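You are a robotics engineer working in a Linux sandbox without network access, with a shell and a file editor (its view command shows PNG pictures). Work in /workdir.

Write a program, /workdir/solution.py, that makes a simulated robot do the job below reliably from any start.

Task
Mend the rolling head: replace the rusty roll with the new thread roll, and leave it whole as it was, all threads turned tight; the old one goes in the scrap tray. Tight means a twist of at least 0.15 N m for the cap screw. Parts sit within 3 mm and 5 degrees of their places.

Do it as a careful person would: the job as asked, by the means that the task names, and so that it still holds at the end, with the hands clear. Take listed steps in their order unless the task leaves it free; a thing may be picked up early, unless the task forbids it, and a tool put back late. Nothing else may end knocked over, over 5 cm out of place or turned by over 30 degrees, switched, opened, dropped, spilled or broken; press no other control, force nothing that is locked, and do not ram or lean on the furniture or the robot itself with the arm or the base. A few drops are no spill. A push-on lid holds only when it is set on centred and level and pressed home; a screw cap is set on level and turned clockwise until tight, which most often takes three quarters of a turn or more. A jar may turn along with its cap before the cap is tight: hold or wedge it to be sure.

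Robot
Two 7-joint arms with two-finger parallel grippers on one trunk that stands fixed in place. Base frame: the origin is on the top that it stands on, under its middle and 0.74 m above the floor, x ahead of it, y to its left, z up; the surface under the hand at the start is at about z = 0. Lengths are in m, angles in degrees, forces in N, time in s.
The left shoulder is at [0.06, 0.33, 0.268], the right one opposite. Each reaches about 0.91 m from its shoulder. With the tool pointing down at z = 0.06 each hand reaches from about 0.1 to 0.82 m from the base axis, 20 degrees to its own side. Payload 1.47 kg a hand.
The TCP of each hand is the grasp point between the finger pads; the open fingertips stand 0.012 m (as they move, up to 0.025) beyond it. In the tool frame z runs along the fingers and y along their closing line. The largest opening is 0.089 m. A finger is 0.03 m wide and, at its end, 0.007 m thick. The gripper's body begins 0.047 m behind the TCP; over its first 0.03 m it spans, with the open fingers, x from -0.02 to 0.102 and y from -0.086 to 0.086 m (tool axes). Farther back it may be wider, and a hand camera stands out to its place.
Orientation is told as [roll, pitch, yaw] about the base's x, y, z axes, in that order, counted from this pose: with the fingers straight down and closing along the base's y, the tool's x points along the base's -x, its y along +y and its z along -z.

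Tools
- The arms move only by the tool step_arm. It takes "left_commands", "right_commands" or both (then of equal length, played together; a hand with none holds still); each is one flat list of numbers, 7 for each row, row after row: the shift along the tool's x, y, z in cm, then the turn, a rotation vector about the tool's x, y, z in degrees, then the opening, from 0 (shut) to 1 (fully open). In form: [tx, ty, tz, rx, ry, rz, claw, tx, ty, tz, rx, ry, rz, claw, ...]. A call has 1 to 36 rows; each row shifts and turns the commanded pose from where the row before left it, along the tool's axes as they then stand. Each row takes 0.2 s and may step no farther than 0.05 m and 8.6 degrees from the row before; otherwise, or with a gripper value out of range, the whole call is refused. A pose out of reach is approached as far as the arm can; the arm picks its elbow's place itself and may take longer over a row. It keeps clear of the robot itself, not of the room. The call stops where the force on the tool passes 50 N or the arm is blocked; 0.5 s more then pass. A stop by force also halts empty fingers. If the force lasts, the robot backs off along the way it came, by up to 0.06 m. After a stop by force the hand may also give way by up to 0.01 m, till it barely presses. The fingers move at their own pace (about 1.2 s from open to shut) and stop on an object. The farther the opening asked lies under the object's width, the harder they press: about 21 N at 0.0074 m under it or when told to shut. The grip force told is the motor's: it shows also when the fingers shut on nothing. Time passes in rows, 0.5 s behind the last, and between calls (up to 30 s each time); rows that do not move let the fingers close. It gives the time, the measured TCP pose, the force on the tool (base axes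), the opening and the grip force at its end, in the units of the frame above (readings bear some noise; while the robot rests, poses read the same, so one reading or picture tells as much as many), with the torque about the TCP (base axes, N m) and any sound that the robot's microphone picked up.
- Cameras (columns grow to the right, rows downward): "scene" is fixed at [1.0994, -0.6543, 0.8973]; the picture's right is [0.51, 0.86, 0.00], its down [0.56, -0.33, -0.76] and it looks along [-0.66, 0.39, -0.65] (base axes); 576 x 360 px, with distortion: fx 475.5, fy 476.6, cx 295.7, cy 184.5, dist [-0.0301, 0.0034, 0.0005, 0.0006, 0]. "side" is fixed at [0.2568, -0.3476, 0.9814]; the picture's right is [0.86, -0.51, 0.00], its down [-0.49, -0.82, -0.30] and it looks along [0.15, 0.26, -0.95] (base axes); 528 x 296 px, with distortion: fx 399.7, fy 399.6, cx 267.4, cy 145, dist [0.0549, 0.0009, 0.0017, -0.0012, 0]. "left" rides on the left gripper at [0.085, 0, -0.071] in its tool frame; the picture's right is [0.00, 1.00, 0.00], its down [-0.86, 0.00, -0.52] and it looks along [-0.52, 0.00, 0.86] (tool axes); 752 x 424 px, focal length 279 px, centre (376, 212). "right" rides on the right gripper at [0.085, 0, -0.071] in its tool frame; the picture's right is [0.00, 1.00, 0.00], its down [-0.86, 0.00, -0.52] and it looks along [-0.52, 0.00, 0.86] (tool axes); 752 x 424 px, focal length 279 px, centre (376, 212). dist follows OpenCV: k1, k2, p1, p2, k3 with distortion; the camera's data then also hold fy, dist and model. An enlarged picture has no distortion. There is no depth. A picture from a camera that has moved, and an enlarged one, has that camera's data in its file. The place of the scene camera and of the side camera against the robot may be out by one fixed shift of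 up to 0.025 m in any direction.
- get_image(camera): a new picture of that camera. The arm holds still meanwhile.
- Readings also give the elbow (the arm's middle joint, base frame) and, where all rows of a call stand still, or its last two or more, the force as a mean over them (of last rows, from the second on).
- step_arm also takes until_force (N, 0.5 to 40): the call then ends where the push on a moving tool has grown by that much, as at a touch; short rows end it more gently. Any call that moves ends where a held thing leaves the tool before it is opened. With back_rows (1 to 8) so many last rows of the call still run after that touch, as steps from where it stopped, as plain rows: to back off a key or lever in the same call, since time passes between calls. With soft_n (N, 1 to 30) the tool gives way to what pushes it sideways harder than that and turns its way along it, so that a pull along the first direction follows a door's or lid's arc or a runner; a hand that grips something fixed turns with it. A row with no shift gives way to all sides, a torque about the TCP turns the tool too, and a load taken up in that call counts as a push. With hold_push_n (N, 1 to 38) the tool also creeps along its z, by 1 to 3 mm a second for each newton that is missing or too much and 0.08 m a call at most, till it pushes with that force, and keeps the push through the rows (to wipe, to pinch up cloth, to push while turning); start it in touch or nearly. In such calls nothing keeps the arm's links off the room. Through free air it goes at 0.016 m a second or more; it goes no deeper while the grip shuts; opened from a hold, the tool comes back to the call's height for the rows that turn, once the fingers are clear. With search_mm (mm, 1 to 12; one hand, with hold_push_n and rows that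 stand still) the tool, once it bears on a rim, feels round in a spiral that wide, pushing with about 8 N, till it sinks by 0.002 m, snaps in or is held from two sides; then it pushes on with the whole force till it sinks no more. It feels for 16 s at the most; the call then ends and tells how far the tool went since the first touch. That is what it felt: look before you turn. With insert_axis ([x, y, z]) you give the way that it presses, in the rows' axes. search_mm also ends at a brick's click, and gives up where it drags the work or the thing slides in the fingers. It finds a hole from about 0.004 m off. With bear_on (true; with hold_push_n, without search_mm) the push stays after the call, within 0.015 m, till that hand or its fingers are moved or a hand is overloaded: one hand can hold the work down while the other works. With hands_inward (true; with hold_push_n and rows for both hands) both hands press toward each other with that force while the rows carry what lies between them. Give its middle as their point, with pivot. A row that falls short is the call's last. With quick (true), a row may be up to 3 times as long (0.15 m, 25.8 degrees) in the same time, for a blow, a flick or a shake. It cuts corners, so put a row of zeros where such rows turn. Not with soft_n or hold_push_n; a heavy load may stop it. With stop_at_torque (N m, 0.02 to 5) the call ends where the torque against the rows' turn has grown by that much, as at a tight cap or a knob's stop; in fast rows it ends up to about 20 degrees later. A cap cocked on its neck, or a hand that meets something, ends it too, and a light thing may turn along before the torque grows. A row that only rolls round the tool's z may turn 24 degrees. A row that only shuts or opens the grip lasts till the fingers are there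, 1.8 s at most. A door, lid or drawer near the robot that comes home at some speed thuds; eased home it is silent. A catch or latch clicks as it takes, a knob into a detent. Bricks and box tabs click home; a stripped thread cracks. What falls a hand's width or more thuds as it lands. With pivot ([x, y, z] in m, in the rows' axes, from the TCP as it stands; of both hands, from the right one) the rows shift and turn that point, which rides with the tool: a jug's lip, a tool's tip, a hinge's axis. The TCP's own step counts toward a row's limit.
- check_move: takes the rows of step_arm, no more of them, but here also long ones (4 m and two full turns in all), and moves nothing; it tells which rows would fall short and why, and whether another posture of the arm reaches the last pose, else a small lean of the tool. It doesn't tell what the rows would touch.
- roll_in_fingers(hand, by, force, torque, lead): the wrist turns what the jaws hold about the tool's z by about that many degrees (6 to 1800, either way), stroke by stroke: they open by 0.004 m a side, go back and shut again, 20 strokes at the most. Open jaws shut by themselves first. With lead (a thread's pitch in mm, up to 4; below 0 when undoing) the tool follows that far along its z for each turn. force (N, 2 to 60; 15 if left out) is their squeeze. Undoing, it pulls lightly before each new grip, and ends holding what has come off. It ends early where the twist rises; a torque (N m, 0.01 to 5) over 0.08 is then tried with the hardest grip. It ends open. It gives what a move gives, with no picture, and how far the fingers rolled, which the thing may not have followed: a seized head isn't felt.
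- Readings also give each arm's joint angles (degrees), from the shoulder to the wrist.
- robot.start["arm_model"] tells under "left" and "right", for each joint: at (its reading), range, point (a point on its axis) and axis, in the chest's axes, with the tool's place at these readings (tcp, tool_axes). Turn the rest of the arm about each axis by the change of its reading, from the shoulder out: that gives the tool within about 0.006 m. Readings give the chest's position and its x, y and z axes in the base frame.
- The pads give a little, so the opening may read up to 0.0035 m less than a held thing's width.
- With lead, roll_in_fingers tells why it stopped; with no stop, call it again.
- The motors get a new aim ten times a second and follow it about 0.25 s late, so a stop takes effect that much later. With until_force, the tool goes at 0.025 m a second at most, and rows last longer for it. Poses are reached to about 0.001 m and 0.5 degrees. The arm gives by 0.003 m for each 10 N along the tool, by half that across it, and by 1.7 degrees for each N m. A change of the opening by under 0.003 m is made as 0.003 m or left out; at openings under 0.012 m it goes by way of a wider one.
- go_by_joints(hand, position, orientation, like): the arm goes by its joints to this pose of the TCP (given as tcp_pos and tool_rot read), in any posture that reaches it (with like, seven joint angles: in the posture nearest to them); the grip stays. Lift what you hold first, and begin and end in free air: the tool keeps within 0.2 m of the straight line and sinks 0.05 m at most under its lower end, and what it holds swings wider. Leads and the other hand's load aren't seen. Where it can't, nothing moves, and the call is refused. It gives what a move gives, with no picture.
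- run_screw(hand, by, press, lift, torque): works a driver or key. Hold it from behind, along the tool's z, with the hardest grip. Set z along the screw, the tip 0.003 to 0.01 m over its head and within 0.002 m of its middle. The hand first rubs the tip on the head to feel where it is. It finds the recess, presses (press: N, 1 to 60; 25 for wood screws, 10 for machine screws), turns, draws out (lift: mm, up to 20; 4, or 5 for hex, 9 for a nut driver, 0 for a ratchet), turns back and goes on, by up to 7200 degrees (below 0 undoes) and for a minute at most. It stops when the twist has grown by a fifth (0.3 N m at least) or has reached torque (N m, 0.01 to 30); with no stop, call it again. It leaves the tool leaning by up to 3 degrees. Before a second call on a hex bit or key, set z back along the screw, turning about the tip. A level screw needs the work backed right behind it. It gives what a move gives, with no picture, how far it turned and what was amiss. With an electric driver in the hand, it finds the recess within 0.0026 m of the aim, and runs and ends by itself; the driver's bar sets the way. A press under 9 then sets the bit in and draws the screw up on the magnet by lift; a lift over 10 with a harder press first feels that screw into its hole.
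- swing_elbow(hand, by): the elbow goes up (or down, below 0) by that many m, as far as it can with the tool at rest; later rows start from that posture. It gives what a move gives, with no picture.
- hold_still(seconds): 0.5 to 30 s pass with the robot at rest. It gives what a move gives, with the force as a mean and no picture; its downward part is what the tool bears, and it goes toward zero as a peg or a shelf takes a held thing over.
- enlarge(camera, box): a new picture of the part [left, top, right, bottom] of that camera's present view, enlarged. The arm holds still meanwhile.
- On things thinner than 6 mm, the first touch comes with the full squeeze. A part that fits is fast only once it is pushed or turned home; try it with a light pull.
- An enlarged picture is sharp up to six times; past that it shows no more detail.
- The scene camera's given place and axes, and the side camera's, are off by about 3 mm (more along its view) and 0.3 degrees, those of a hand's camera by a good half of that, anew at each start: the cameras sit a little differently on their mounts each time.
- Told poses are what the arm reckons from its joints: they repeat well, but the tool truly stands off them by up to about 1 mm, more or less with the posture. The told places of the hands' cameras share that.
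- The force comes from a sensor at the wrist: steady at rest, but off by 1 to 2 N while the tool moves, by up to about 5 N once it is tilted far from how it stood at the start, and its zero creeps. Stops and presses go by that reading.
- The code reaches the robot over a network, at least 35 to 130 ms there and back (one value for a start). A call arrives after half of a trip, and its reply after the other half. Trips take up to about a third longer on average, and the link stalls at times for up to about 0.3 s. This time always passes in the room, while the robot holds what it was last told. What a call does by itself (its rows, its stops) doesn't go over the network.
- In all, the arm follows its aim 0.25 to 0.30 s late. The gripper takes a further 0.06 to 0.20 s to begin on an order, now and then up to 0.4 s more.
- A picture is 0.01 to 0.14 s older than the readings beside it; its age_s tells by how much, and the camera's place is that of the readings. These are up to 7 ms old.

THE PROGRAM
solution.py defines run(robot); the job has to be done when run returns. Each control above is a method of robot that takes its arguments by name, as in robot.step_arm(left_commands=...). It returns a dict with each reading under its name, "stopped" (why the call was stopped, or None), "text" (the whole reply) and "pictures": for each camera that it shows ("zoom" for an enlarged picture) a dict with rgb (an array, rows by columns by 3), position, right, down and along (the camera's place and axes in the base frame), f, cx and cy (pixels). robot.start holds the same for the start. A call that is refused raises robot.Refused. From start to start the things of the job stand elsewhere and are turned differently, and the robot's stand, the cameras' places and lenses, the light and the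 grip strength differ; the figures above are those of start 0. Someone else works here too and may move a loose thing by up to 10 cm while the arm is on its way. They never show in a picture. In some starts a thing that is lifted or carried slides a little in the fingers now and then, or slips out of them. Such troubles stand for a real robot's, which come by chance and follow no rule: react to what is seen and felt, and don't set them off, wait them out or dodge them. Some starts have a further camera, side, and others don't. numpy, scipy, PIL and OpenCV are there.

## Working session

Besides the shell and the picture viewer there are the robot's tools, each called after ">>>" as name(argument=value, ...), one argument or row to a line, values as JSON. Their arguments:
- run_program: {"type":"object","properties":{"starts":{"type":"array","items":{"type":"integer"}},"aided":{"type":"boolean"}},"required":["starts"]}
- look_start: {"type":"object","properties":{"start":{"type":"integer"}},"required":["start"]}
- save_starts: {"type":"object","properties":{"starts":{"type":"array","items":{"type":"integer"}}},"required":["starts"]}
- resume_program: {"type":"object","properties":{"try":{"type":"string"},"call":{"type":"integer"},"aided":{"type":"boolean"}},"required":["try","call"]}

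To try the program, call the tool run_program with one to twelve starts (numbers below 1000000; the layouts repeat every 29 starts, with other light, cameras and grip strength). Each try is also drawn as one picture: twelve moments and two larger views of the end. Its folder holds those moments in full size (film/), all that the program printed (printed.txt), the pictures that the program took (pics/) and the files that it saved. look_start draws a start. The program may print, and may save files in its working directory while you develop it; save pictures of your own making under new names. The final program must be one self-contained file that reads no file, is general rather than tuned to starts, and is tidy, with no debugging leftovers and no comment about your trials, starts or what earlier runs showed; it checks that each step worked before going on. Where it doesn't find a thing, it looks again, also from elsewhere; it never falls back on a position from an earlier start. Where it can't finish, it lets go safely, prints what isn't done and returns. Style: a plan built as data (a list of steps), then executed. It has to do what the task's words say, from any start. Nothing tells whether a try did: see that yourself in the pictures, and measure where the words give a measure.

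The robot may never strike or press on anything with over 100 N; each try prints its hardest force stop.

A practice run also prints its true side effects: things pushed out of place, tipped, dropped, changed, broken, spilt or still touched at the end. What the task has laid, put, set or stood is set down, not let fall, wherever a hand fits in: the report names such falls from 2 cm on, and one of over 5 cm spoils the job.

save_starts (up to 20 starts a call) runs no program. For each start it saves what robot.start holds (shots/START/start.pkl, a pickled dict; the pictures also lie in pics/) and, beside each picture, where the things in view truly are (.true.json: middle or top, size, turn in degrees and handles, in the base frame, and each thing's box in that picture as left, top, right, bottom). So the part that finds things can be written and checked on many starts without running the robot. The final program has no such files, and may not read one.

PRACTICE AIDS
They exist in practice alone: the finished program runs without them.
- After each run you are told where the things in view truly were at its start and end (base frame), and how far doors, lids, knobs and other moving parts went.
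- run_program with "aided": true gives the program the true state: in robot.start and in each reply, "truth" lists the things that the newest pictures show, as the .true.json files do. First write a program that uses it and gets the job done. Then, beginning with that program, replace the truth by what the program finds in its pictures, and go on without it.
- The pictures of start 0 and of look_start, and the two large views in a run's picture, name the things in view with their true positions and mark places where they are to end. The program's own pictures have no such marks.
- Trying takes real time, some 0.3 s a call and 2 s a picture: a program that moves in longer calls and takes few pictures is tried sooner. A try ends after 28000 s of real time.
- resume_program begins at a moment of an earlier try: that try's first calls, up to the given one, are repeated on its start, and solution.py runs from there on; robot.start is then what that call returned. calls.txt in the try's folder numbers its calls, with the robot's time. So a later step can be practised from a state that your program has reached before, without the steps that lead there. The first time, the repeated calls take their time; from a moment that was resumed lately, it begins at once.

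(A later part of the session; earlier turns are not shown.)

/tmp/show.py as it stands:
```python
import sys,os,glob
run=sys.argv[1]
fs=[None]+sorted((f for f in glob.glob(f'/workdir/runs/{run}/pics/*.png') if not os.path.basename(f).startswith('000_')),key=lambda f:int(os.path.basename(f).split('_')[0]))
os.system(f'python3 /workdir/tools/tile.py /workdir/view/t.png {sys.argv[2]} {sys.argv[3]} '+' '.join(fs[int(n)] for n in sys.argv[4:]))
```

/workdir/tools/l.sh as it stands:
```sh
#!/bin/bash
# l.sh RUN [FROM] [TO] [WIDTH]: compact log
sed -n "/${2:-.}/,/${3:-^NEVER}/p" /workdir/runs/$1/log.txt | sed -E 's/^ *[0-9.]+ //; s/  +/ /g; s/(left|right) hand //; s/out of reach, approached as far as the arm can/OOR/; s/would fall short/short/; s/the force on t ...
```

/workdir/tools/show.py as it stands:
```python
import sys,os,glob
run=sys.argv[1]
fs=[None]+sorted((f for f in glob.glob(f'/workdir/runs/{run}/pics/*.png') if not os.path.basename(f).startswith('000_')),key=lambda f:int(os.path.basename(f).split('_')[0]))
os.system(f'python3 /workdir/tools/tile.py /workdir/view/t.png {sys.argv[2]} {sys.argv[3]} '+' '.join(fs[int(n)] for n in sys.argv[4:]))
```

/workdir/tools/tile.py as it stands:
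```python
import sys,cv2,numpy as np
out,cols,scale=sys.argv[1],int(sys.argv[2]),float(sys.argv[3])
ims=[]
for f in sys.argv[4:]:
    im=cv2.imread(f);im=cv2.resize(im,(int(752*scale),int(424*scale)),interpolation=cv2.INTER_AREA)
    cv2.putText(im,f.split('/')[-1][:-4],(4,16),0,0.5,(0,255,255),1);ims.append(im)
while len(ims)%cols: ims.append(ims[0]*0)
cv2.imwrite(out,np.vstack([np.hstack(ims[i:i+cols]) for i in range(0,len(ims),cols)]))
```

```bash
cd /workdir; cat src/b_arm.py; cat src/d_parts.py
```

```text
# ---------------------------------------------------------------- the arms

SHOULDERS = {"left": np.array([0.06, 0.33]), "right": np.array([0.06, -0.33])}
FULL_GAP = 0.0889
MAX_ROWS = 36
ROW_TURN = 8.0
WRIST_RANGE = (25.0, 335.0)             # tool yaw, counted from the arm's own heading
GIVE = np.array([0.00015, 0.00015, 0.0003])     # m for each N, in tool axes
SHOULDER_GAP = 0.22                     # the hand passes its own shoulder no nearer
TRUNK_GAP = 0.2                         # so far from the trunk it can turn freely
EASY_REACH, REACH, LEANING_REACH = 0.62, 0.72, 0.84     # from the shoulder
ELBOW_STRAY = 0.08
CLEAR_HEIGHT = 0.13                     # the things of the job are all lower
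TALL = 0.29                             # and so is whatever else stands on the table
LOOKOUT_HEIGHT = 0.38
CAMERA_AT = np.array([0.085, 0.0, -0.071])
CAMERA_AXES = np.array([[0.0, 1.0, 0.0], [-0.855, 0.0, -0.519], [-0.519, 0.0, 0.855]])
CAMERA_FOCAL, PICTURE_SIZE = 279.0, np.array([752, 424])


def fingertip(gap):
    """How far the fingertips stand beyond the TCP; the fingers swing on links."""
    return 0.0254 - 0.0542 + float(np.sqrt(0.0542 ** 2 - ((gap - 0.018) / 2) ** 2))


class Arm:
    """One arm: its latest readings, the pose that it was last told, and its camera."""

    def __init__(self, robot, side):
        self.robot, self.side, self.shoulder = robot, side, SHOULDERS[side]
        self._read(robot.start)
        self.aim, self.aim_axes, self.claw = self.pos, self.axes, 1.0
        self.rest = self.force, self.moment     # as last read in free air
        self.hang = 0.0                 # how far a held thing reaches below the TCP
        self.parked = False
        self.cramped = False            # the last travel fell short
        self.camera_at = CAMERA_AT
        self.table_colour = None

    def _read(self, reply):
        def reading(name):
            return np.array(reply[f"{self.side}_{name}"], float)

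        self.pos = reading("tcp_pos")
        self.axes = Rotation.from_euler("xyz", reading("tool_rot"), degrees=True).as_matrix() @ TOOL_DOWN
        self.force, self.moment = reading("wrist_force"), reading("moment")
        self.gap = float(reading("finger_gap"))
        self.last_joint, self.elbow = reading("joint angles")[6], reading("elbow")

    def _rows(self, poses):
        pos, axes, rows = self.aim, self.aim_axes, []
        for next_pos, next_axes, claw in poses:
            rows += [*(axes.T @ (next_pos - pos) * 100), *turn_between(axes, next_axes), claw]
            pos, axes = next_pos, next_axes
        return {f"{self.side}_commands": [round(float(value), 5) for value in rows]}

    def play(self, poses, **options):
        """Run through (position, axes, claw) poses, one a row; False if that was cut short."""
        self.parked = False
        for first in range(0, len(poses), MAX_ROWS):
            batch = poses[first:first + MAX_ROWS]
            reply = self.robot.step_arm(**self._rows(batch), **options)
            self._read(reply)
            self.aim, self.aim_axes, self.claw = batch[-1]
            if reply["stopped"]:
                self.aim = self.pos - self.given()
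                self.aim_axes = self.axes
                return False
        return True

    def push(self):
        """The force that meets the tool."""
        return self.force - self.rest[0]

    def given(self):
        """How far the tool has given way to that force."""
        return self.axes @ (GIVE * (self.push() @ self.axes))

    def torque_about(self, point):
        """The torque that meets the tool about the upright through this point, in N m."""
        return float((self.moment - self.rest[1] + np.cross(self.pos - point, self.push()))[2])

    def _arrived(self):
        """In free air: is the tool about at its aim?  Also keeps the reckoned aim from drifting."""
        miss, twist = self.pos - self.aim, turn_between(self.aim_axes, self.axes)
        off = max(np.linalg.norm(miss) / 0.002, np.linalg.norm(twist) / 1.5)
        share = 0.25 if off < 1 else 1.0
        if off < 1:
            self.rest = self.force, self.moment
        self.aim = self.aim + share * miss
        self.aim_axes = self.aim_axes @ Rotation.from_rotvec(share * twist, degrees=True).as_matrix()
        return off < 2

    def _straight(self, pos, axes, step):
        twist = turn_between(self.aim_axes, self.aim_axes if axes is None else axes)
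        count = 1 + int(max(np.linalg.norm(pos - self.aim) / step, np.linalg.norm(twist) / ROW_TURN))
        return [(self.aim + share * (pos - self.aim),
                 self.aim_axes @ Rotation.from_rotvec(share * twist, degrees=True).as_matrix(),
                 self.claw) for share in np.arange(1, count + 1) / count]

    def move(self, pos, axes=None, step=0.02):
        """A straight move through free air."""
        return self.play(self._straight(pos, axes, step)) and self._arrived()

    def feel(self, pos, axes=None, step=0.004, limit=7.0):
        """A slow straight move that ends at a touch; True if the tool got all the way."""
        self.play(self._straight(pos, axes, step), until_force=limit)
        return np.linalg.norm(self.pos - pos) < 0.002

    def press(self, pos, axes=None):
        """A short move that goes on against a touch, as far as the arm gives."""
        self.play(self._straight(pos, axes, 0.003))

    def set_gap(self, gap):
        self.play([(self.aim, self.aim_axes, min(1.0, gap / FULL_GAP))])

    def heading(self, pos):
        return bearing(np.asarray(pos)[..., :2] - self.shoulder)

    def wrist(self, pos, yaw):
        return (yaw - self.heading(pos)) % 360

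    def wrist_now(self):
        return self.wrist(self.aim, yaw_and_pitch(self.aim_axes)[0])

    def in_turn(self, wrists):
        """These turns of the wrist, in order from the nearer end."""
        return sorted(wrists, reverse=bool(self.wrist_now() > 180))

    def over(self, pos, z, nearest, farthest):
        """The point at this height over pos, kept within this range of the shoulder and off the trunk."""
        out = np.clip(distance(pos, self.shoulder), nearest, farthest)
        x, y = self.shoulder + out * unit(self.heading(pos))
        return np.array([max(x, np.sqrt(max(TRUNK_GAP ** 2 - y ** 2, 0.0))), y, z])

    def wrist_allows(self, pos, yaw):
        return WRIST_RANGE[0] <= self.wrist(pos, yaw) <= WRIST_RANGE[1]

    def route(self, pos, yaw, pitch, step=0.04, row_turn=ROW_TURN, hop=False):
        """The point to rise to, and the poses from there to above pos, with the wrist in its range."""
        lowest = pos[2] if hop else CLEAR_HEIGHT + max(self.hang, fingertip(0.018))
        heights = np.clip([self.aim[2], pos[2]], lowest, LOOKOUT_HEIGHT)
        heights[0] = max(heights[0], min(heights[1], LOOKOUT_HEIGHT - 0.05))
        shares, start = np.linspace(0, 1, 400), self.aim[:2] - self.shoulder
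        way = np.linspace(start * min(1.0, EASY_REACH / np.hypot(*start)), pos[:2] - self.shoulder, 400)
        radii = np.linalg.norm(way, axis=1)
        way *= np.maximum(1, min(SHOULDER_GAP, radii[0], radii[-1]) / radii)[:, None]
        points = at(way + self.shoulder, np.interp(shares, [0, 1], heights))
        wrist_now = 180 + self.last_joint * np.sign(self.shoulder[1])
        wrist_now += wrap(self.wrist_now() - wrist_now)
        yaws = self.heading(points) + np.interp(shares, [0, 1], [wrist_now, self.wrist(pos, yaw)])
        pitches = np.interp(shares, [0, 1], [yaw_and_pitch(self.aim_axes)[1], pitch])
        rows = np.cumsum(np.maximum(np.linalg.norm(np.diff(points, axis=0), axis=1) / step,
                                    np.hypot(np.diff(yaws), np.diff(pitches)) / row_turn) + 1e-9)
        picks = np.searchsorted(rows, np.linspace(0, rows[-1], int(rows[-1] * 1.05) + 2)[1:] - 1e-12) + 1
        return points[0], [(points[i], pointing_down(yaws[i], pitches[i]), self.claw) for i in picks]

    def reaches(self, pos, yaw, pitch=0.0):
        """Can the hand get there, and a little farther towards the limits of its reach?"""
        if not self.wrist_allows(pos, yaw):
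            return False
        outward = 0.01 if distance(pos, self.shoulder) > EASY_REACH else -0.005
        pos = pos + at(outward * unit(self.heading(pos)), -0.005)
        top, poses = self.route(pos, yaw, pitch, step=0.1, row_turn=30.0)
        poses = [(top, self.aim_axes, self.claw), *poses, (pos, *poses[-1][1:])]
        return "fall short" not in self.robot.check_move(**self._rows(poses))["text"]

    def travel(self, pos, yaw, pitch=0.0, hop=False):
        """Go to pos or, where that is low and this is more than a hop, to the clear height above it."""
        if self.cramped and self.aim[0] < TRUNK_GAP:
            self.move(np.array([TRUNK_GAP, *self.aim[1:]]))
        top, poses = self.route(pos, yaw, pitch, 0.03 if self.hang else 0.04, hop=hop)
        if abs(top[2] - self.aim[2]) > 0.002 and not self.play(self._straight(top, None, 0.03)):
            return False
        self._right_elbow()
        played = self.play(self._straight(*poses[0][:2], 0.045) + poses[1:])
        self.cramped = played and not self._arrived()
        if self.cramped or not played:
            return False
        self._right_elbow()
        return pos[2] < self.aim[2] + 0.005 or self.move(pos, step=0.04)

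    def _right_elbow(self):
        """Bring an elbow that has swung out back up: the arm is less true with it out."""
        if abs((self.elbow[:2] - self.shoulder) @ unit(self.heading(self.pos) + 90)) > ELBOW_STRAY:
            self._read(self.robot.swing_elbow(hand=self.side, by=0.3))

    def park(self):
        """Fold up high in front of the shoulder, out of the other arm's way."""
        pos = at(self.shoulder + [0.23, 0.0], 0.55)
        for _ in range(2):
            if not self.parked:
                self.travel(pos, 180.0)
                self.parked = np.linalg.norm(self.pos - pos) < 0.03
        return self.parked

    def _view(self, picture):
        return View(picture, self.pos + self.axes @ self.camera_at, self.table_colour)

    def look(self):
        return self._view(self.robot.get_image(camera=self.side)["pictures"][self.side])

    def look_closely(self, point, radius):
        """An enlarged picture of what lies within radius of the point."""
        local = CAMERA_AXES @ ((point - self.pos) @ self.axes - self.camera_at)
        half = PICTURE_SIZE / 2 * np.clip(CAMERA_FOCAL * radius / local[2] / 212, 1 / 5, 1)
        middle = np.clip(PICTURE_SIZE / 2 + CAMERA_FOCAL * local[:2] / local[2], half, PICTURE_SIZE - half)
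        box = [int(round(value)) for value in (*(middle - half), *(middle + half))]
        return self._view(self.robot.enlarge(camera=self.side, box=box)["pictures"]["zoom"])


# ---------------------------------------------------------------- the things of the job

# Heights in the head: where a roll, a washer and the plate bear, and the screws' heads when tight.
ROLL_SEAT, WASHER_SEAT, PLATE_SEAT, SCREW_TOP = 0.044, 0.070, 0.076, 0.092
PIN_TOP, PIN_CIRCLE = 0.082, 0.031
PINS = PIN_CIRCLE * unit(np.array([0.0, 120.0, 240.0]))
SCREW_WIDTH, THREAD_LENGTH, THREAD_PITCH = 0.013, 0.0076, 0.00125
TRAY_FLOOR = 0.004
HOLDER_FLOOR, HOLDER_TOP, HOLDER_WIDTH = 0.004, 0.045, 0.035
KEY_LENGTH = 0.099          # from the middle of its handle to its tip


def screw_edges(centre):
    """The head of a screw that bears on the plate."""
    return np.vstack([rim(0.0065, 0.0155, FAR, centre), rim(0.0065, 0.008, NEAR, centre)])


def two_faced(height, *rims):
    """The edges of a ring whose underside looks like its top."""
    edges = np.vstack(rims)
    underside = edges[edges[:, 2, 2] > 0] * [1, 1, -1]
    underside[:, 0, 2] += height
    return np.vstack([edges, underside])


def hoops(*sizes):
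    """Points on level circles of these radii and heights."""
    return np.vstack([at(radius * unit(np.arange(0, 360, 30)), z) for radius, z in sizes])


BARE_PLATE_EDGES = np.vstack([
    rim(0.009, 0.0245), rim(0.0105, 0.026), rim(0.0124, 0.026), rim(0.013, 0.008, NEAR),
    outline(PINS, 0.014, 0.008), outline(PINS, 0.014, 0.0, NEAR)])
PLATE_EDGES = np.vstack([BARE_PLATE_EDGES, *map(screw_edges, PINS)])
ROLL_EDGES = two_faced(
    0.026, rim(0.0082, 0.025, FAR), rim(0.0092, 0.026), rim(0.0205, 0.026),
    rim(0.0212, 0.0254, NEAR), rim(0.023, 0.0238, NEAR), rim(0.023, 0.0038, NEAR))
WASHER_EDGES = two_faced(
    0.006, rim(0.0083, 0.0008, FAR), rim(0.0083, 0.0052, FAR), rim(0.0091, 0.006), rim(0.0146, 0.006),
    rim(0.015, 0.0053, NEAR), rim(0.015, 0.0004, NEAR))
HOLE_EDGES = np.vstack([rim(0.0055, HOLDER_TOP), rim(0.004, HOLDER_TOP - 0.0015)])
ROLL_BODY = hoops((0.013, 0.002), (0.021, 0.002), (0.013, 0.024), (0.021, 0.024))

# The fingers' gap on a thing, the fingertips' height over its underside, and how far off its
# middle the pads take it.
Grip = namedtuple("Grip", "width tips offset", defaults=[0.0])


@dataclass(eq=False)
class Thing:
    """A thing as it stands or lies on the table.

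    look tells how it shows from afar, as rings of (colour, height, inner radius, outer radius,
    share of the ring that has the colour).  body holds points within it, by their colour.
    period is the turn after which it looks the same, 0 if it is round.
    """

    name: str
    radius: float
    height: float
    look: tuple = ()
    body: dict = None
    edges: np.ndarray = None
    period: float = 0
    grip: Grip = None


HEAD = Thing("rolling head", 0.093, 0.102, look=(
    ("steel", 0.086, 0.013, 0.024, 0.9), ("dark", 0.012, 0.056, 0.066, 0.8),
    ("table", 0.0, 0.097, 0.11, 0.9)))
TRAY = Thing("scrap tray", 0.083, 0.03, look=(
    ("red", 0.02, 0.03, 0.05, 1.0), ("red", 0.02, 0.05, 0.07, 0.7), ("table", 0.015, 0.088, 0.1, 0.9)))
HOLDER = Thing("key holder", 0.065, HOLDER_TOP, edges=HOLE_EDGES)
KEY = Thing("hex key", 0.045, 0.112, grip=Grip(0.018, 0.0), look=(
    ("orange", 0.105, 0.0, 0.007, 1.0), ("orange", 0.105, 0.025, 0.036, 0.17),
    ("blue", 0.01, 0.015, 0.04, 0.3)))
FALLEN_KEY = Thing("fallen hex key", 0.06, 0.018, period=360, grip=Grip(0.076, 0.001), body={
    "shaded orange": lattice([-0.006, 0.006], np.linspace(-0.035, 0.035, 5), [0.003, 0.015]).reshape(-1, 3),
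    "black": lattice(np.linspace(-0.097, -0.014, 14), [0.0], [0.009]).reshape(-1, 3)})
PLATE = Thing(
    "front plate", 0.045, 0.026, edges=BARE_PLATE_EDGES, period=120, grip=Grip(0.026, 0.012, 0.0085),
    look=(("steel", 0.012, 0.013, 0.026, 0.8), ("table", 0.008, 0.048, 0.058, 0.9)),
    body={"steel": hoops((0.011, 0.024), (0.019, 0.002))})
WASHER = Thing(
    "washer", 0.015, 0.006, edges=WASHER_EDGES, grip=Grip(0.030, 0.001),
    look=(("bronze", 0.005, 0.01, 0.014, 0.9), ("table", 0.003, 0.02, 0.028, 0.9)),
    body={"bronze": hoops((0.01, 0.001), (0.014, 0.001), (0.01, 0.005), (0.014, 0.005))})
RUSTY_ROLL = Thing(
    "rusty roll", 0.023, 0.026, edges=ROLL_EDGES, grip=Grip(0.046, 0.003), body={"rust": ROLL_BODY},
    look=(("rust", 0.026, 0.011, 0.02, 0.8), ("rust", 0.026, 0.0, 0.011, 0.6)))
NEW_ROLL = Thing(
    "new roll", 0.023, 0.026, edges=ROLL_EDGES, grip=Grip(0.046, 0.003), body={"steel": ROLL_BODY},
    look=(("steel", 0.026, 0.011, 0.02, 0.95), ("table", 0.018, 0.03, 0.035, 0.95),
          ("table", 0.018, 0.035, 0.04, 0.95)))
# The coloured oblongs that show from above: colour, height, length and width.
OBLONGS = {KEY: ("handle", HOLDER_FLOOR + KEY_LENGTH, 0.076, 0.018), TRAY: ("red", 0.03, 0.13, 0.1)}

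LEVEL = np.eye(3)


class Place(namedtuple("Place", "pos yaw lean", defaults=[0.0, LEVEL])):
    """The middle of a thing's underside, its yaw, and the rotation that then tips it."""

    @property
    def axis(self):
        return self.lean[:, 2]

    @property
    def is_level(self):
        return self.lean is LEVEL

    @property
    def on_head(self):
        return self.pos[2] > ROLL_SEAT - 0.004

    def middle(self, thing):
        return self.pos + thing.height / 2 * self.axis

    def tilt(self, yaw):
        """How far it leans towards this direction."""
        return np.degrees(np.arctan2(unit(yaw) @ self.axis[:2], self.axis[2]))
```

```bash
cd /workdir; tools/l.sh 068_start1029 . NEVER 220 | sed -n 188,235p; grep -n "stopped in row" runs/068_start1029/log.txt | head -20 | cut -c1-300; sed -n 1,80p tools/trace.py
```

```text
#374 choose_grip washer -> (202.3,-28) 
#379 ! step_arm stopped in row 3 (right hand): touch
#379 feel [322.6 -116.4 96.5] miss [7.8 2.4 18.1] dF [0. 0.3 0.9] gap 36.8 elb -0.01
#379 grasp washer,202.3,-28,0.037 -> False 
#389 fit_lying (_,_,_),washer,[312.6 -120.5 76.1] -> P([310.8 -121.3 73.2],37.1,lean36>22) q0.92 pic64 
#393 choose_grip washer -> (202.3,-28) 
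#398 ! step_arm stopped in row 3 (right hand): touch
#398 feel [322.5 -116.5 96.0] miss [7.6 3.3 18.9] dF [ 2.4 0.8 -2.6] gap 36.5 elb -0.02
#398 grasp washer,202.3,-28,0.037 -> False 
#409 fit_lying (_,_,_),washer,[312.5 -120.6 75.6] -> P([311.0 -121.2 73.1],63.3,lean36>22) q0.90 pic67 
#413 choose_grip washer -> (202.5,-28) 
#418 ! step_arm stopped in row 2 (right hand): touch
#418 feel [322.7 -116.4 95.9] miss [8.0 3.5 19.1] dF [ 2. 0.2 -2.9] gap 36.8 elb -0.02
#418 grasp washer,202.5,-28,0.037 -> False 
#429 fit_lying (_,_,_),washer,[312.6 -120.5 75.6] -> P([311.0 -121.0 73.4],38.8,lean36>22) q0.89 pic70 
#429 > drag washer
#434 ! step_arm stopped in row 5 (right hand): touch
#434 feel [305.2 -123.0 100.5] miss [0.9 0.7 10.9] dF [-0.3 0. 0.8] gap 0.0 elb 0.00
#435 press [306.1 -122.3 109.7] miss [-0.2 -0.3 1.6] dF [0.5 1.4 2.2] dM [0.03 0.01 0. ]
#436 feel [276.1 -174.3 109.7] miss [-0.6 -1.7 -0.2] dF [0.1 0.1 0.1] gap 0.0 elb 0.00
#448 sighting (_,_,_,_),washer -> [413.3 -198.7] pic74
#448 leads (_,_,_,_),washer -> ([414.0 -200.0 5.0],[400.0 -182.0 45.0],[624.0 -568.0 95.0],[710.0 -568.0 65.0]) 
#455 fit_lying (_,_,_),washer,[413.3 -198.7 3.0] -> P([414.1 -198.4 0.0],-101.5) q0.95 pic77 
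#459 choose_grip washer -> (110.4,0) 
#463 sighting (_),washer -> [415.0 -199.0] pic78
#465 fit_standing washer,[415.0 -199.0 0.0],0.008 -> P([413.9 -198.3 -0.0],0.0) q0.78 pic79 
#468 ! step_arm stopped in row 2 (right hand): touch
#468 feel [413.9 -198.3 26.1] miss [5.5 5.3 34.2] dF [-0.4 0. 1.2] gap 44.4 elb -0.00
#468 grasp washer,110.4,0,0.044 -> False 
#479 sighting (_,_,_,_),washer -> [414.0 -199.0] pic83
#479 leads (_,_,_,_),washer -> ([414.0 -200.0 5.0],[418.0 -194.0 65.0],[336.0 -98.0 5.0]) 
#486 fit_lying (_,_,_),washer,[414.0 -199.0 3.0] -> P([414.4 -198.8 0.0],-58.7) q0.96 pic86 
#490 choose_grip washer -> (200.3,0) 
#494 sighting (_),washer -> [414.0 -197.0] pic87
#496 fit_standing washer,[414.0 -197.0 0.0],0.008 -> P([414.6 -198.1 -0.0],-0.0) q0.91 pic88 
#499 ! step_arm stopped in row 3 (right hand): touch
#499 feel [414.6 -198.1 26.1] miss [-0.0 0.5 18.1] dF [-0.1 0.3 0.8] gap 43.5 elb 0.00
#499 grasp washer,200.3,0,0.044 -> False 
#510 sighting (_,_,_,_),washer -> [413.3 -198.7] pic92
#510 leads (_,_,_,_),washer -> ([414.0 -200.0 5.0],[416.0 -194.0 65.0],[336.0 -98.0 5.0],[758.0 -452.0 105.0]) 
#517 fit_lying (_,_,_),washer,[413.3 -198.7 3.0] -> P([414.5 -198.6 0.0],62.7) q0.97 pic95 
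#522 choose_grip washer -> (140.3,0) 
#527 sighting (_),washer -> [414.0 -198.0] pic96
#529 fit_standing washer,[414.0 -198.0 0.0],0.008 -> P([414.1 -198.4 -0.0],0.0) q0.79 pic97 
#532 ! step_arm stopped in row 3 (right hand): touch
#532 feel [414.1 -198.4 26.1] miss [4.4 1.1 19.5] dF [ 0.2 0.1 -0.1] gap 44.4 elb -0.00
#532 grasp washer,140.3,0,0.044 -> False 
#543 sighting (_,_,_,_),washer -> [413.5 -198.0] pic101
237: 596.4 #306     ! step_arm stopped in row 5 (left hand): the force on the tool changed by as much as was asked; the commanded pose now lies on the row's line, as far along as the tool got
271: 666.0 #354   ! step_arm stopped in row 1 (right hand): the held thing left the tool; the commanded pose is now the measured one
280: 717.0 #379    ! step_arm stopped in row 3 (right hand): the force on the tool changed by as much as was asked; the commanded pose now lies on the row's line, as far along as the tool got
290: 757.2 #398    ! step_arm stopped in row 3 (right hand): the force on the tool changed by as much as was asked; the commanded pose now lies on the row's line, as far along as the tool got
301: 797.3 #418    ! step_arm stopped in row 2 (right hand): the force on the tool changed by as much as was asked; the commanded pose now lies on the row's line, as far along as the tool got
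311: 828.4 #434   ! step_arm stopped in row 5 (right hand): the force on the tool changed by as much as was asked; the commanded pose now lies on the row's line, as far along as the tool got
327: 892.6 #468    ! step_arm stopped in row 2 (right hand): the force on the tool changed by as much as was asked; the commanded pose now lies on the row's line, as far along as the tool got
341: 945.6 #499    ! step_arm stopped in row 3 (right hand): the force on the tool changed by as much as was asked; the commanded pose now lies on the row's line, as far along as the tool got
358:1006.1 #532    ! step_arm stopped in row 3 (right hand): the force on the tool changed by as much as was asked; the commanded pose now lies on the row's line, as far along as the tool got
369:1057.4 #555   ! step_arm stopped in row 6 (right hand): the force on the tool changed by as much as was asked; the commanded pose now lies on the row's line, as far along as the tool got
372:1059.9 #557   ! step_arm stopped in row 6 (right hand): the force on the tool changed by as much as was asked; the commanded pose now lies on the row's line, as far along as the tool got
392:1166.4 #611    ! step_arm stopped in row 3 (right hand): the force on the tool changed by as much as was asked; the commanded pose now lies on the row's line, as far along as the tool got
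407:1224.2 #643    ! step_arm stopped in row 2 (right hand): the force on the tool changed by as much as was asked; the commanded pose now lies on the row's line, as far along as the tool got
422:1282.5 #674    ! step_arm stopped in row 2 (right hand): the force on the tool changed by as much as was asked; the commanded pose now lies on the row's line, as far along as the tool got
434:1334.7 #698   ! step_arm stopped in row 6 (right hand): the force on the tool changed by as much as was asked; the commanded pose now lies on the row's line, as far along as the tool got
437:1337.5 #700   ! step_arm stopped in row 8 (right hand): the force on the tool changed by as much as was asked; the commanded pose now lies on the row's line, as far along as the tool got
449:1400.2 #731    ! step_arm stopped in row 2 (right hand): the force on the tool changed by as much as was asked; the commanded pose now lies on the row's line, as far along as the tool got
466:1462.3 #765    ! step_arm stopped in row 3 (right hand): the force on the tool changed by as much as was asked; the commanded pose now lies on the row's line, as far along as the tool got
481:1520.6 #797    ! step_arm stopped in row 3 (right hand): the force on the tool changed by as much as was asked; the commanded pose now lies on the row's line, as far along as the tool got
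492:1571.2 #820   ! step_arm stopped in row 6 (right hand): the force on the tool changed by as much as was asked; the commanded pose now lies on the row's line, as far along as the tool got


# ================= development tracing (not part of the final program) =================
import time as _time
_log = open('log.txt', 'w'); _S = dict(depth=0, clock=0.0, n=0, pics=0, truth=[], calls=0, share=0)
def _w(*a): print('%6.1f #%d' % (_S['clock'], _S['calls']), ' ' * _S['depth'], *a, file=_log, flush=True)
def _f(v):
    if isinstance(v, Thing): return v.name.replace(' ', '_')
    if isinstance(v, Place): return 'P(%s,%.1f%s)' % (_f(v.pos), v.yaw, '' if v.is_level else ',lean%.0f>%.0f' % (np.degrees(np.arccos(min(1, v.axis[2]))), bearing(v.axis)))
    if isinstance(v, np.ndarray) and v.size <= 6: return '[' + ' '.join('%.1f' % (x * 1e3 if abs(x) < 1 and i < 3 else x) for i, x in enumerate(v.ravel())) + ']'
    if isinstance(v, (float, np.floating)): return '%.4g' % v
    if isinstance(v, (tuple, list)) and len(v) < 6: return '(' + ','.join(map(_f, v)) + ')'
    if isinstance(v, (str, int, bool, np.bool_, type(None))): return str(v)
    return '_'
def _truth(name, near):
    T = [t for t in _S['truth'] if name.split()[-1] in t['name'] and 'centre' in t and (name.split()[0] == 'rusty') == ('rusty' in t['name'])]
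    if not T: return None
    return min(T, key=lambda t: np.linalg.norm(np.array(t['centre']) - near))
class _Robot:
    def __init__(s, r): s._r = r; s.start = r.start; s.Refused = r.Refused
    def __getattr__(s, name):
        def call(**k):
            _S['calls'] += 1
            rep = getattr(s._r, name)(**k)
            _S['clock'] = rep.get('clock', _S['clock'])
            if rep.get('pictures') and name in ('get_image', 'enlarge'): _S['pics'] += 1; _S['truth'] = rep.get('truth', [])
            if 'left the tool' in str(rep.get('stopped')): _S['lost'] = 8
            if name in ('get_image', 'enlarge') and _S.get('lost'):
                _S['lost'] -= 1
                for t in _S['truth']:
                    if 'centre' in t and _S.get('held', '#') in t['name']: _w('truth', t['name'][:12], _f(np.array(t['centre'])), 'tilt', t['tilt'], 'pic%d' % _S['pics'])
            extra = [l for l in rep['text'].split('\n') if l and not l.startswith(('left_', 'right_', 'chest', 'clock')) and 'joints allow' not in l and 'in reach' not in l and 'stops so far' not in l]
            if name == 'swing_elbow': _w('! swing_elbow')
            if name in ('step_arm', 'check_move') and (extra or rep.get('stopped')): _w('!', name, ' | '.join(extra)[:170])
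            return rep
        return call
def _wrap(owner, name, enter=False, more=None):
    fn = getattr(owner, name) if owner else globals()[name]
    def g(*a, **k):
        args = '' if name in ('twist', 'measure', 'fit_head', 'fit_rise') else ','.join(x for x in map(_f, a) if x != '_')
        if enter: _w('>', name, args)
        _S['depth'] += 1
        try: r = fn(*a, **k)
        finally: _S['depth'] -= 1
        if not enter or r is not None: _w(name, '' if enter else args, '->', _f(r), more(r, *a) if more else '')
        return r
    if owner: setattr(owner, name, g)
    else: globals()[name] = g
    return g
_match = match
def match(*a):
    r = _match(*a); _S['share'] = r[1]; return r
_breed = breed
def breed(*a):
    r = _breed(*a); _S['share'] = r[2]; return r
def _m_stand(r, view, thing, pos, *a):
    t = _truth(thing.name, pos); e = ''
    if t: e = 'true ' + _f(np.array([*t['centre'][:2], t['foot_top_z'][0]])) + ' tilt %s yaw %s' % (t['tilt'], t['yaw'])
    return 'q%.2f pic%d %s' % (_S['share'], _S['pics'], e)
def _m_hold(r, h, arm):
    pos, axes = arm.pos, arm.axes
    _S['held'] = h.thing.name.split()[-1]; _S['lost'] = 0
    foot, ax = h.pose(h.values); mid = pos + axes @ (foot + ax[:, 2] * (0.054 if isinstance(h, KeyHold) else h.length / 2)); t = _truth(h.thing.name, mid)
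    e = ' err %s tilt %s' % (_f((np.array(t['centre']) - mid) @ axes), t['tilt']) if t else ''
    return '%s %s q%.2f pic%d%s' % (h.thing.name, _f(h.values), _S.get('share', 0), _S['pics'], e)
for _n in ('try_to_take', 'set_aside', 'search', 'take_key', 'try_key', 'put_key_back', 'spin', 'find_tray', 'try_to_set_down', 'examine', 'restore_key', 'holster', 'drag', 'swivel_key'): _wrap(Job, _n, True)
for _n in ('lower', 'looks_seated', 'choose_grip', 'grasp', 'lift', 'comes_free'): _wrap(Job, _n)
_lp = Room.lets_pass
def _lp2(room, poses):
    r = _lp(room, poses)
    if not r: _w('! detour', _f(poses[0][0]), _f(poses[-1][0]))
    return r
Room.lets_pass = _lp2
_tq = Arm.torque_about
def _tq2(arm, p):
    r = _tq(arm, p)
    if _S.get('tq') != _S['calls']: _w('twist %.3f dF %s z %.1f gap %.1f' % (r, np.round(arm.push(), 1), arm.pos[2] * 1e3, arm.gap * 1e3))
    _S['tq'] = _S['calls']; return r
Arm.torque_about = _tq2
_wrap(Hold, 'measure', more=_m_hold); _wrap(KeyHold, 'measure', more=_m_hold)
```

```bash
cd /workdir; ls runs/068_start1029 runs/068_start1029/film | head -60; sed -n 460,470p runs/068_start1029/calls.txt | cut -c1-600; sed -n 80,140p tools/trace.py
```

```text
runs/068_start1029:
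calls.txt
film
film.png
log.txt
pics
printed.txt
solution.py
state_126.txt
state_135.txt
state_150.txt
state_169.txt
state_203.txt
state_27.txt
state_338.txt
state_36.txt
state_66.txt
state_96.txt

runs/068_start1029/film:
00_0s.png
01_61s.png
02_121s.png
03_202s.png
04_285s.png
05_453s.png
06_624s.png
07_914s.png
08_1072s.png
09_1322s.png
10_1548s.png
11_1855s.png
460 883.6 s step_arm
461 886.3 s step_arm
462 887.9 s step_arm
463 887.9 s get_image
464 889.4 s step_arm
465 889.4 s enlarge
466 890.4 s step_arm
467 891.5 s step_arm
468 892.6 s step_arm
469 893.3 s step_arm
470 895.3 s step_arm
_wrap(Hold, 'measure', more=_m_hold); _wrap(KeyHold, 'measure', more=_m_hold)
_wrap(None, 'fit_standing', more=_m_stand)
for _n in ('fit_head', 'fit_oblong', 'leads'): _wrap(None, _n)
_wrap(None, 'fit_lying', more=lambda r, views, thing, near, tw: _m_stand(r, None, thing, near))
_wrap(None, 'fit_rise', more=lambda *a: 'q%.2f pic%d' % (_S['share'], _S['pics']))
_wrap(None, 'sighting', more=lambda *a: 'pic%d' % _S['pics'])
_feel = Arm.feel
def _feel2(arm, pos, *a, **k):
    r = _feel(arm, pos, *a, **k); _w('feel', _f(pos), 'miss', _f(arm.pos - pos), 'dF', np.round(arm.push(), 1), 'gap %.1f' % (arm.gap * 1e3), 'elb %.2f' % ((arm.elbow[:2] - arm.shoulder) @ unit(arm.heading(arm.pos) + 90))); return r
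Arm.feel = _feel2
_press = Arm.press
def _press2(arm, pos, *a, **k):
    _press(arm, pos, *a, **k); _w('press', _f(pos), 'miss', _f(arm.pos - pos), 'dF', np.round(arm.push(), 1), 'dM', np.round(arm.moment - arm.rest[1], 2))
Arm.press = _press2
import pickle as _pk, zlib as _zl, base64 as _b64
_THINGS = {t.name: t for t in (HEAD, TRAY, HOLDER, KEY, FALLEN_KEY, PLATE, WASHER, RUSTY_ROLL, NEW_ROLL)}
def _save(job):
    if job.room is None: return
    st = dict(places={t.name: (p.pos, p.yaw, None if p.is_level else p.lean) for t, p in job.places.items()},
              room={z: np.packbits(m > 0) for z, m in zip(Room.LEVELS, job.room.maps)}, main=job.main.side, arm=job.arm.side, key_yaw=job.key_yaw,
              hold=job.hold and (type(job.hold).__name__, job.hold.thing.name, job.hold.values),
              arms=[{k: getattr(a, k) for k in ('aim', 'aim_axes', 'claw', 'rest', 'hang', 'parked', 'camera_at', 'table_colour')} for a in job.arms])
    open('state_%d.txt' % _S['calls'], 'w').write(_b64.b64encode(_zl.compress(_pk.dumps(st))).decode())
def _load(job, text):
    st = _pk.loads(_zl.decompress(_b64.b64decode(text)))
    job.places = {_THINGS[n]: Place(p, y, LEVEL if l is None else l) for n, (p, y, l) in st['places'].items()}
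    job.room = Room.__new__(Room); job.room.places = job.places
    job.room.maps = [(CELL * ndimage.distance_transform_edt(np.unpackbits(st['room'].get(z, st['room'][0.07] if z < 0.2 else np.packbits(cv2.fillConvexPoly(np.zeros(MAP.shape[:2]), cv2.convexHull(cv2.findNonZero(np.unpackbits(st['room'][0.0])[:MAP[..., 0].size].reshape(MAP.shape[:2]))), 1) > 0)))[:MAP[..., 0].size].reshape(MAP.shape[:2]))).astype(np.float32) for z in Room.LEVELS]
    job.main, job.arm = (next(a for a in job.arms if a.side == st[k]) for k in ('main', 'arm')); job.key_yaw = st['key_yaw']
    job.hold = st['hold'] and globals()[st['hold'][0]](_THINGS[st['hold'][1]], st['hold'][2])
    for a, d in zip(job.arms, st['arms']): a.__dict__.update(d)
def _step(name, action):
    def g(job, *a):
        _w('==', name); _save(job); return action(job, *a)
    return g
PLAN[:] = [(s[0], _step(s[0], s[1]), *s[2:]) for s in PLAN]
_run = run
def run(robot):
    try: _run(_Robot(robot))
    finally: _w('END')
_run2 = run
def run(robot):
    import traceback
    try: _run2(robot)
    except Exception as e:
        _w(traceback.format_exc()[-500:]); print('CRASH', repr(e)[:200], traceback.extract_tb(e.__traceback__)[-1][1:3])
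_arr = Arm._arrived
def _arrived(self):
    miss, tw = self.pos - self.aim, turn_between(self.aim_axes, self.axes)
    ok = _arr(self)
    if not ok: _w('! not there', _f(self.pos), 'miss', _f(miss), 'twist', tw.round(1), 'elbow', _f(self.elbow))
    return ok
Arm._arrived = _arrived
```

```bash
cd /workdir; python3 tools/tile.py view/t.png 2 1.3 runs/068_start1029/film/07_914s.png runs/068_start1029/film/08_1072s.png runs/068_start1029/film/09_1322s.png runs/068_start1029/film/10_1548s.png
```

```text
(no output)
```

View /workdir/view/t.png

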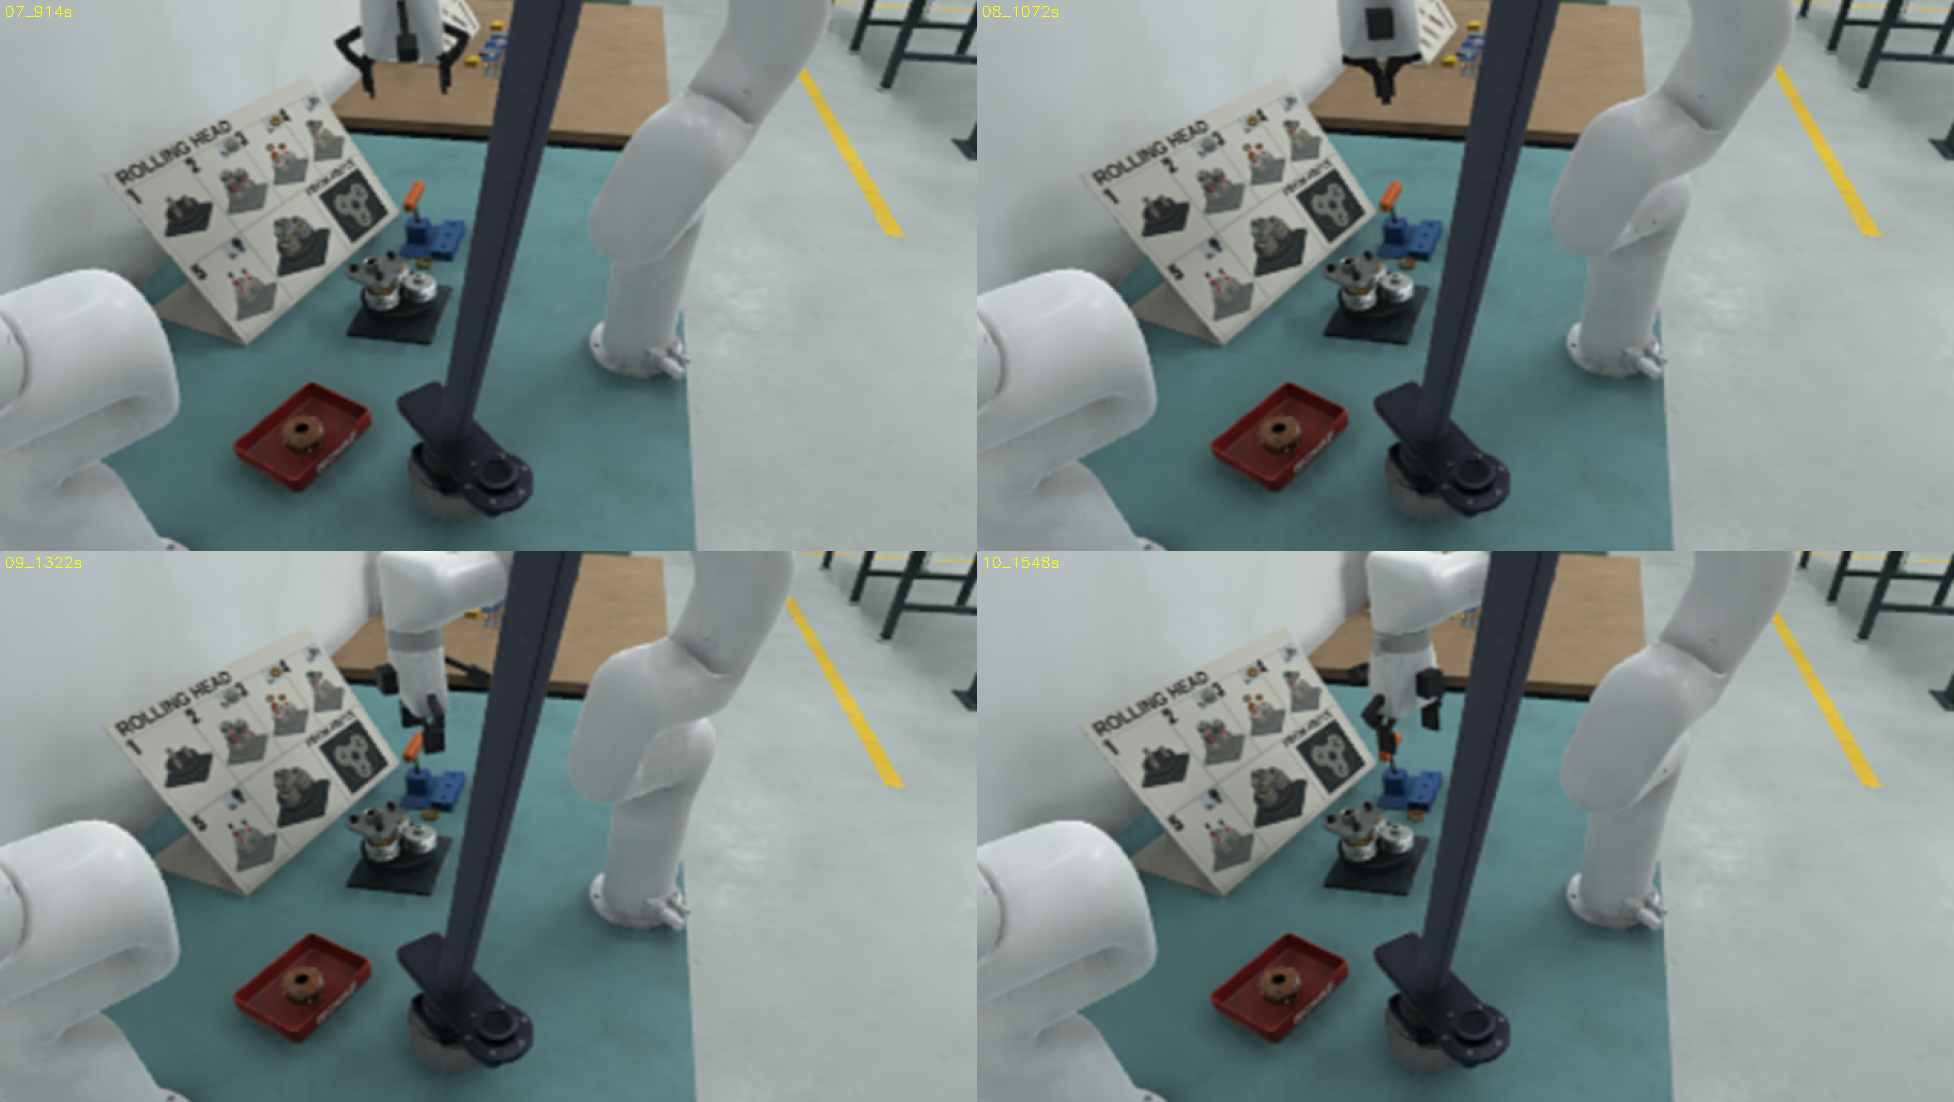

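```bash
cd /workdir; sed -n 322,345p runs/068_start1029/log.txt | cut -c1-250; cat tools/l.sh; cat src/e_room.py
```

```text
 867.9 #455  > try_to_take washer
 881.7 #459   choose_grip washer -> (110.4,0) 
 887.9 #463   sighting (_),washer -> [415.0 -199.0] pic78
 889.4 #465   fit_standing washer,[415.0 -199.0 0.0],0.008 -> P([413.9 -198.3 -0.0],0.0) q0.78 pic79 
 891.5 #467    ! not there [419.1 -193.1 60.8] miss [5.2 5.2 16.7] twist [3.7 2.  0. ] elbow [112.1 -312.1 561.0]
 892.6 #468    ! step_arm stopped in row 2 (right hand): the force on the tool changed by as much as was asked; the commanded pose now lies on the row's line, as far along as the tool got
 892.6 #468    feel [413.9 -198.3 26.1] miss [5.5 5.3 34.2] dF [-0.4  0.   1.2] gap 44.4 elb -0.00
 892.6 #468   grasp washer,110.4,0,0.044 -> False 
 895.3 #470   > search washer
 908.1 #479    sighting (_,_,_,_),washer -> [414.0 -199.0] pic83
 908.1 #479    leads (_,_,_,_),washer -> ([414.0 -200.0 5.0],[418.0 -194.0 65.0],[336.0 -98.0 5.0]) 
 908.1 #479    > examine washer,[414.0 -199.0 3.0]
 923.5 #486     fit_lying (_,_,_),washer,[414.0 -199.0 3.0] -> P([414.4 -198.8 0.0],-58.7) q0.96 pic86 
 923.5 #486    examine  -> True 
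 923.5 #486  try_to_take  -> False 
 923.5 #486  > try_to_take washer
 935.2 #490   choose_grip washer -> (200.3,0) 
 940.9 #494   sighting (_),washer -> [414.0 -197.0] pic87
 942.4 #496   fit_standing washer,[414.0 -197.0 0.0],0.008 -> P([414.6 -198.1 -0.0],-0.0) q0.91 pic88 
 945.6 #499    ! step_arm stopped in row 3 (right hand): the force on the tool changed by as much as was asked; the commanded pose now lies on the row's line, as far along as the tool got
 945.6 #499    feel [414.6 -198.1 26.1] miss [-0.0 0.5 18.1] dF [-0.1  0.3  0.8] gap 43.5 elb 0.00
 945.6 #499   grasp washer,200.3,0,0.044 -> False 
 948.5 #501   > search washer
 963.6 #510    sighting (_,_,_,_),washer -> [413.3 -198.7] pic92
#!/bin/bash
# l.sh RUN [FROM] [TO] [WIDTH]: compact log
sed -n "/${2:-.}/,/${3:-^NEVER}/p" /workdir/runs/$1/log.txt | sed -E 's/^ *[0-9.]+ //; s/  +/ /g; s/(left|right) hand //; s/out of reach, approached as far as the arm can/OOR/; s/would fall short/short/; s/the force on the tool changed by as much as was asked.*/touch/; s/; the commanded.*//; s/row [0-9, ]+\(row [0-9]+: the arm would//' | grep -v -E "swing_elbow|stops so far: [0-9]$|twist|> (search|examine|try_to_take)|examine -> True|truth|try_to_take -> " | cut -c1-${4:-120}


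# ---------------------------------------------------------------- the table from above

CELL, MAP_CORNER = 0.002, np.array([-0.15, -0.65])
MAP = MAP_CORNER + CELL * np.moveaxis(np.mgrid[0:500, 0:650], 0, -1)


def from_above(view, image, z):
    """The image laid onto the map at this height."""
    corner = at(MAP_CORNER, z) - view.eye
    camera = np.array([[view.focal, 0, view.centre[0]], [0, view.focal, view.centre[1]], [0, 0, 1]])
    warp = camera @ view.axes @ np.column_stack([[0, CELL, 0], [CELL, 0, 0], corner])
    ahead = (at(MAP, z) - view.eye) @ view.axes[2] > 0.01
    flags = cv2.INTER_LINEAR | cv2.WARP_INVERSE_MAP
    return ahead * cv2.warpPerspective(image, warp, MAP.shape[1::-1], flags=flags)


def likeness(view, thing):
    """A map of how much each place looks like the thing; about 1 where it is."""
    score = np.ones(MAP.shape[:2])
    for colour, z, inner, outer, share in thing.look:
        cells = int(outer / CELL)
        radii = CELL * np.hypot(*np.mgrid[-cells:cells + 1, -cells:cells + 1])
        ring = ((radii >= inner) & (radii <= outer)).astype(np.float32)
        found = cv2.filter2D(from_above(view, view.mask(colour), z), -1, ring / ring.sum())
        score *= np.minimum(found / share, 1.15)
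    return score


def sighting(views, thing, allowed):
    """The allowed place where the views agree best that the thing is, or None."""
    score = np.sort([likeness(view, thing) for view in views], axis=0)[-2:].mean(0) * allowed
    score = ndimage.gaussian_filter(score, 0.7)
    if score.max() < 0.6:
        return None
    patches, _ = ndimage.label(score > 0.95 * score.max())
    return MAP[patches == patches.flat[score.argmax()]].mean(0)


def leads(views, thing, allowed):
    """The likeliest few points for the middle of a thing that may lie any way, by its main colour."""
    colour, points = next(iter(thing.body.items()))
    masks, heights = [view.mask(colour) for view in views], np.arange(0.005, 0.11, 0.01)
    blur = np.ptp(points[:, 0]) / CELL / 3
    voxels = at(MAP, heights[:, None, None])
    scores = []
    for z, layer in zip(heights, voxels):
        patches = [cv2.GaussianBlur(share, (0, 0), blur) - cv2.GaussianBlur(share, (0, 0), 3 * blur + 5)
                   for share in (from_above(view, mask, z) for view, mask in zip(views, masks))]
        scores.append(np.sort(patches, axis=0)[-3:].mean(0) * allowed(layer) - z / 2)
    scores, found = np.array(scores), []
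    while len(found) < 4 and scores.max() > 0.08:
        found.append(voxels.reshape(-1, 3)[scores.argmax()])
        scores[np.linalg.norm((voxels - found[-1]) * [1, 1, 0.5], axis=-1) < 0.03] = 0
    return found


class Room:
    """Where there is room on the table: maps of the bare table, and the things on it."""

    LEVELS = (0.0, 0.07, 0.17, TALL)

    def __init__(self, views, places):
        """A place is clear from a height on if some line of sight passes there and meets the table.

        Narrow bays do not count as clear: they may lie under a roof.  Above the tallest things all
        is clear but for what lies beyond the table, where walls may stand.
        """
        def away_from(cells):
            return (CELL * ndimage.distance_transform_edt(~cells)).astype(np.float32)

        self.places, self.maps = places, []
        clear = np.zeros(MAP.shape[:2], bool)
        for thing, place in places.items():
            clear |= distance(MAP, place.pos) < thing.radius + 0.015
        bases = np.any([distance(MAP, shoulder) < 0.07 for shoulder in SHOULDERS.values()], axis=0)
        lows = [view.mask("table") + view.mask("red") + view.mask("blue") for view in views]
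        for z in self.LEVELS[:-1]:
            clear |= np.max([from_above(view, low, z) for view, low in zip(views, lows)], axis=0) > 0.5
            blocked = ndimage.binary_opening(~clear, iterations=2, border_value=1)
            clear = away_from(away_from(blocked) > 0.06) < 0.06
            self.maps.append(away_from(bases | ~clear))
        table = cv2.convexHull(cv2.findNonZero((clear | bases).astype(np.uint8)))
        self.maps.append(away_from(cv2.fillConvexPoly(np.zeros(clear.shape), table, 1) == 0))

    def clearance(self, points, ignore=()):
        """How far each point is, sideways, from anything that reaches up to it."""
        cells = ((points[..., :2] - MAP_CORNER) / CELL)[..., ::-1]
        levels = np.digitize(points[..., 2] + 0.01, self.LEVELS[1:])
        room = np.choose(levels, [sample(level_map, cells) for level_map in self.maps])
        for thing, place in self.places.items():
            if thing not in ignore:
                below = points[..., 2] < place.pos[2] + thing.height + 0.01
                room = np.where(below, np.minimum(room, distance(points, place.pos) - thing.radius), room)
        return room

    def hand_clearance(self, pos, axes, gap, ignore):
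        """The least clearance of the fingers, their knuckles, the body with the camera, and the wrist."""
        points = [(x, side * (gap / 2 + out), z) for x in (-0.015, 0.015) for side in (-1, 1)
                  for out, z in ((0.012, 0.02), (0.035, -0.025))]
        across = np.linspace(-1, 1, 5) * max(0.07, gap / 2 + 0.042)
        body = lattice(np.linspace(-0.02, 0.102, 5), across, [-0.047]).reshape(-1, 3)
        wrist = hoops((0.055, -0.12), (0.045, -0.2))
        return self.clearance(pos + np.vstack([points, body, wrist]) @ axes.T, ignore).min()

    def lets_pass(self, poses):
        """Is the way through these poses clear of tall things, or as clear as its ends?"""
        rooms = [self.hand_clearance(pos, axes, FULL_GAP, self.places) for pos, axes, _ in poses]
        return min(rooms) >= min(0.003, rooms[0], rooms[-1])

    def off_walls(self, pos):
        """The nearest point to pos at which the hand can turn all round without meeting a wall."""
        if self.clearance(at(pos, TALL), self.places) > 0.14:
            return pos
        inner = MAP[self.maps[-1] > 0.14]
        return at(inner[distance(inner, pos).argmin()], pos[2])

    def free_spots(self, thing, near, arms):
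        """Bare spots for the thing, in easy reach of these arms; the nearest to this place first."""
        spots = MAP[::4, ::4].reshape(-1, 2)
        cost = distance(spots, near) + 10 * np.maximum(0, 0.12 - spots[:, 0])
        cost += 10 * np.maximum(0, thing.radius + 0.035 - self.clearance(at(spots, 0.0), [thing]))
        cost += 3 * np.maximum(0, 0.09 - self.clearance(at(spots, 0.07), [thing, HEAD, PLATE]))
        for side, shoulder in SHOULDERS.items():
            limits = (0.25, EASY_REACH) if any(arm.side == side for arm in arms) else (0.35, np.inf)
            out = distance(spots, shoulder)
            cost += 10 * np.abs(out - np.clip(out, *limits))
        for _ in range(8):
            spot = spots[cost.argmin()]
            cost += distance(spots, spot) < 0.06
            yield at(spot, 0.0)
```

```bash
cd /workdir; python3 tools/show.py 068_start1029 2 1.2 78 87 153 187
```

```text
(no output)
```

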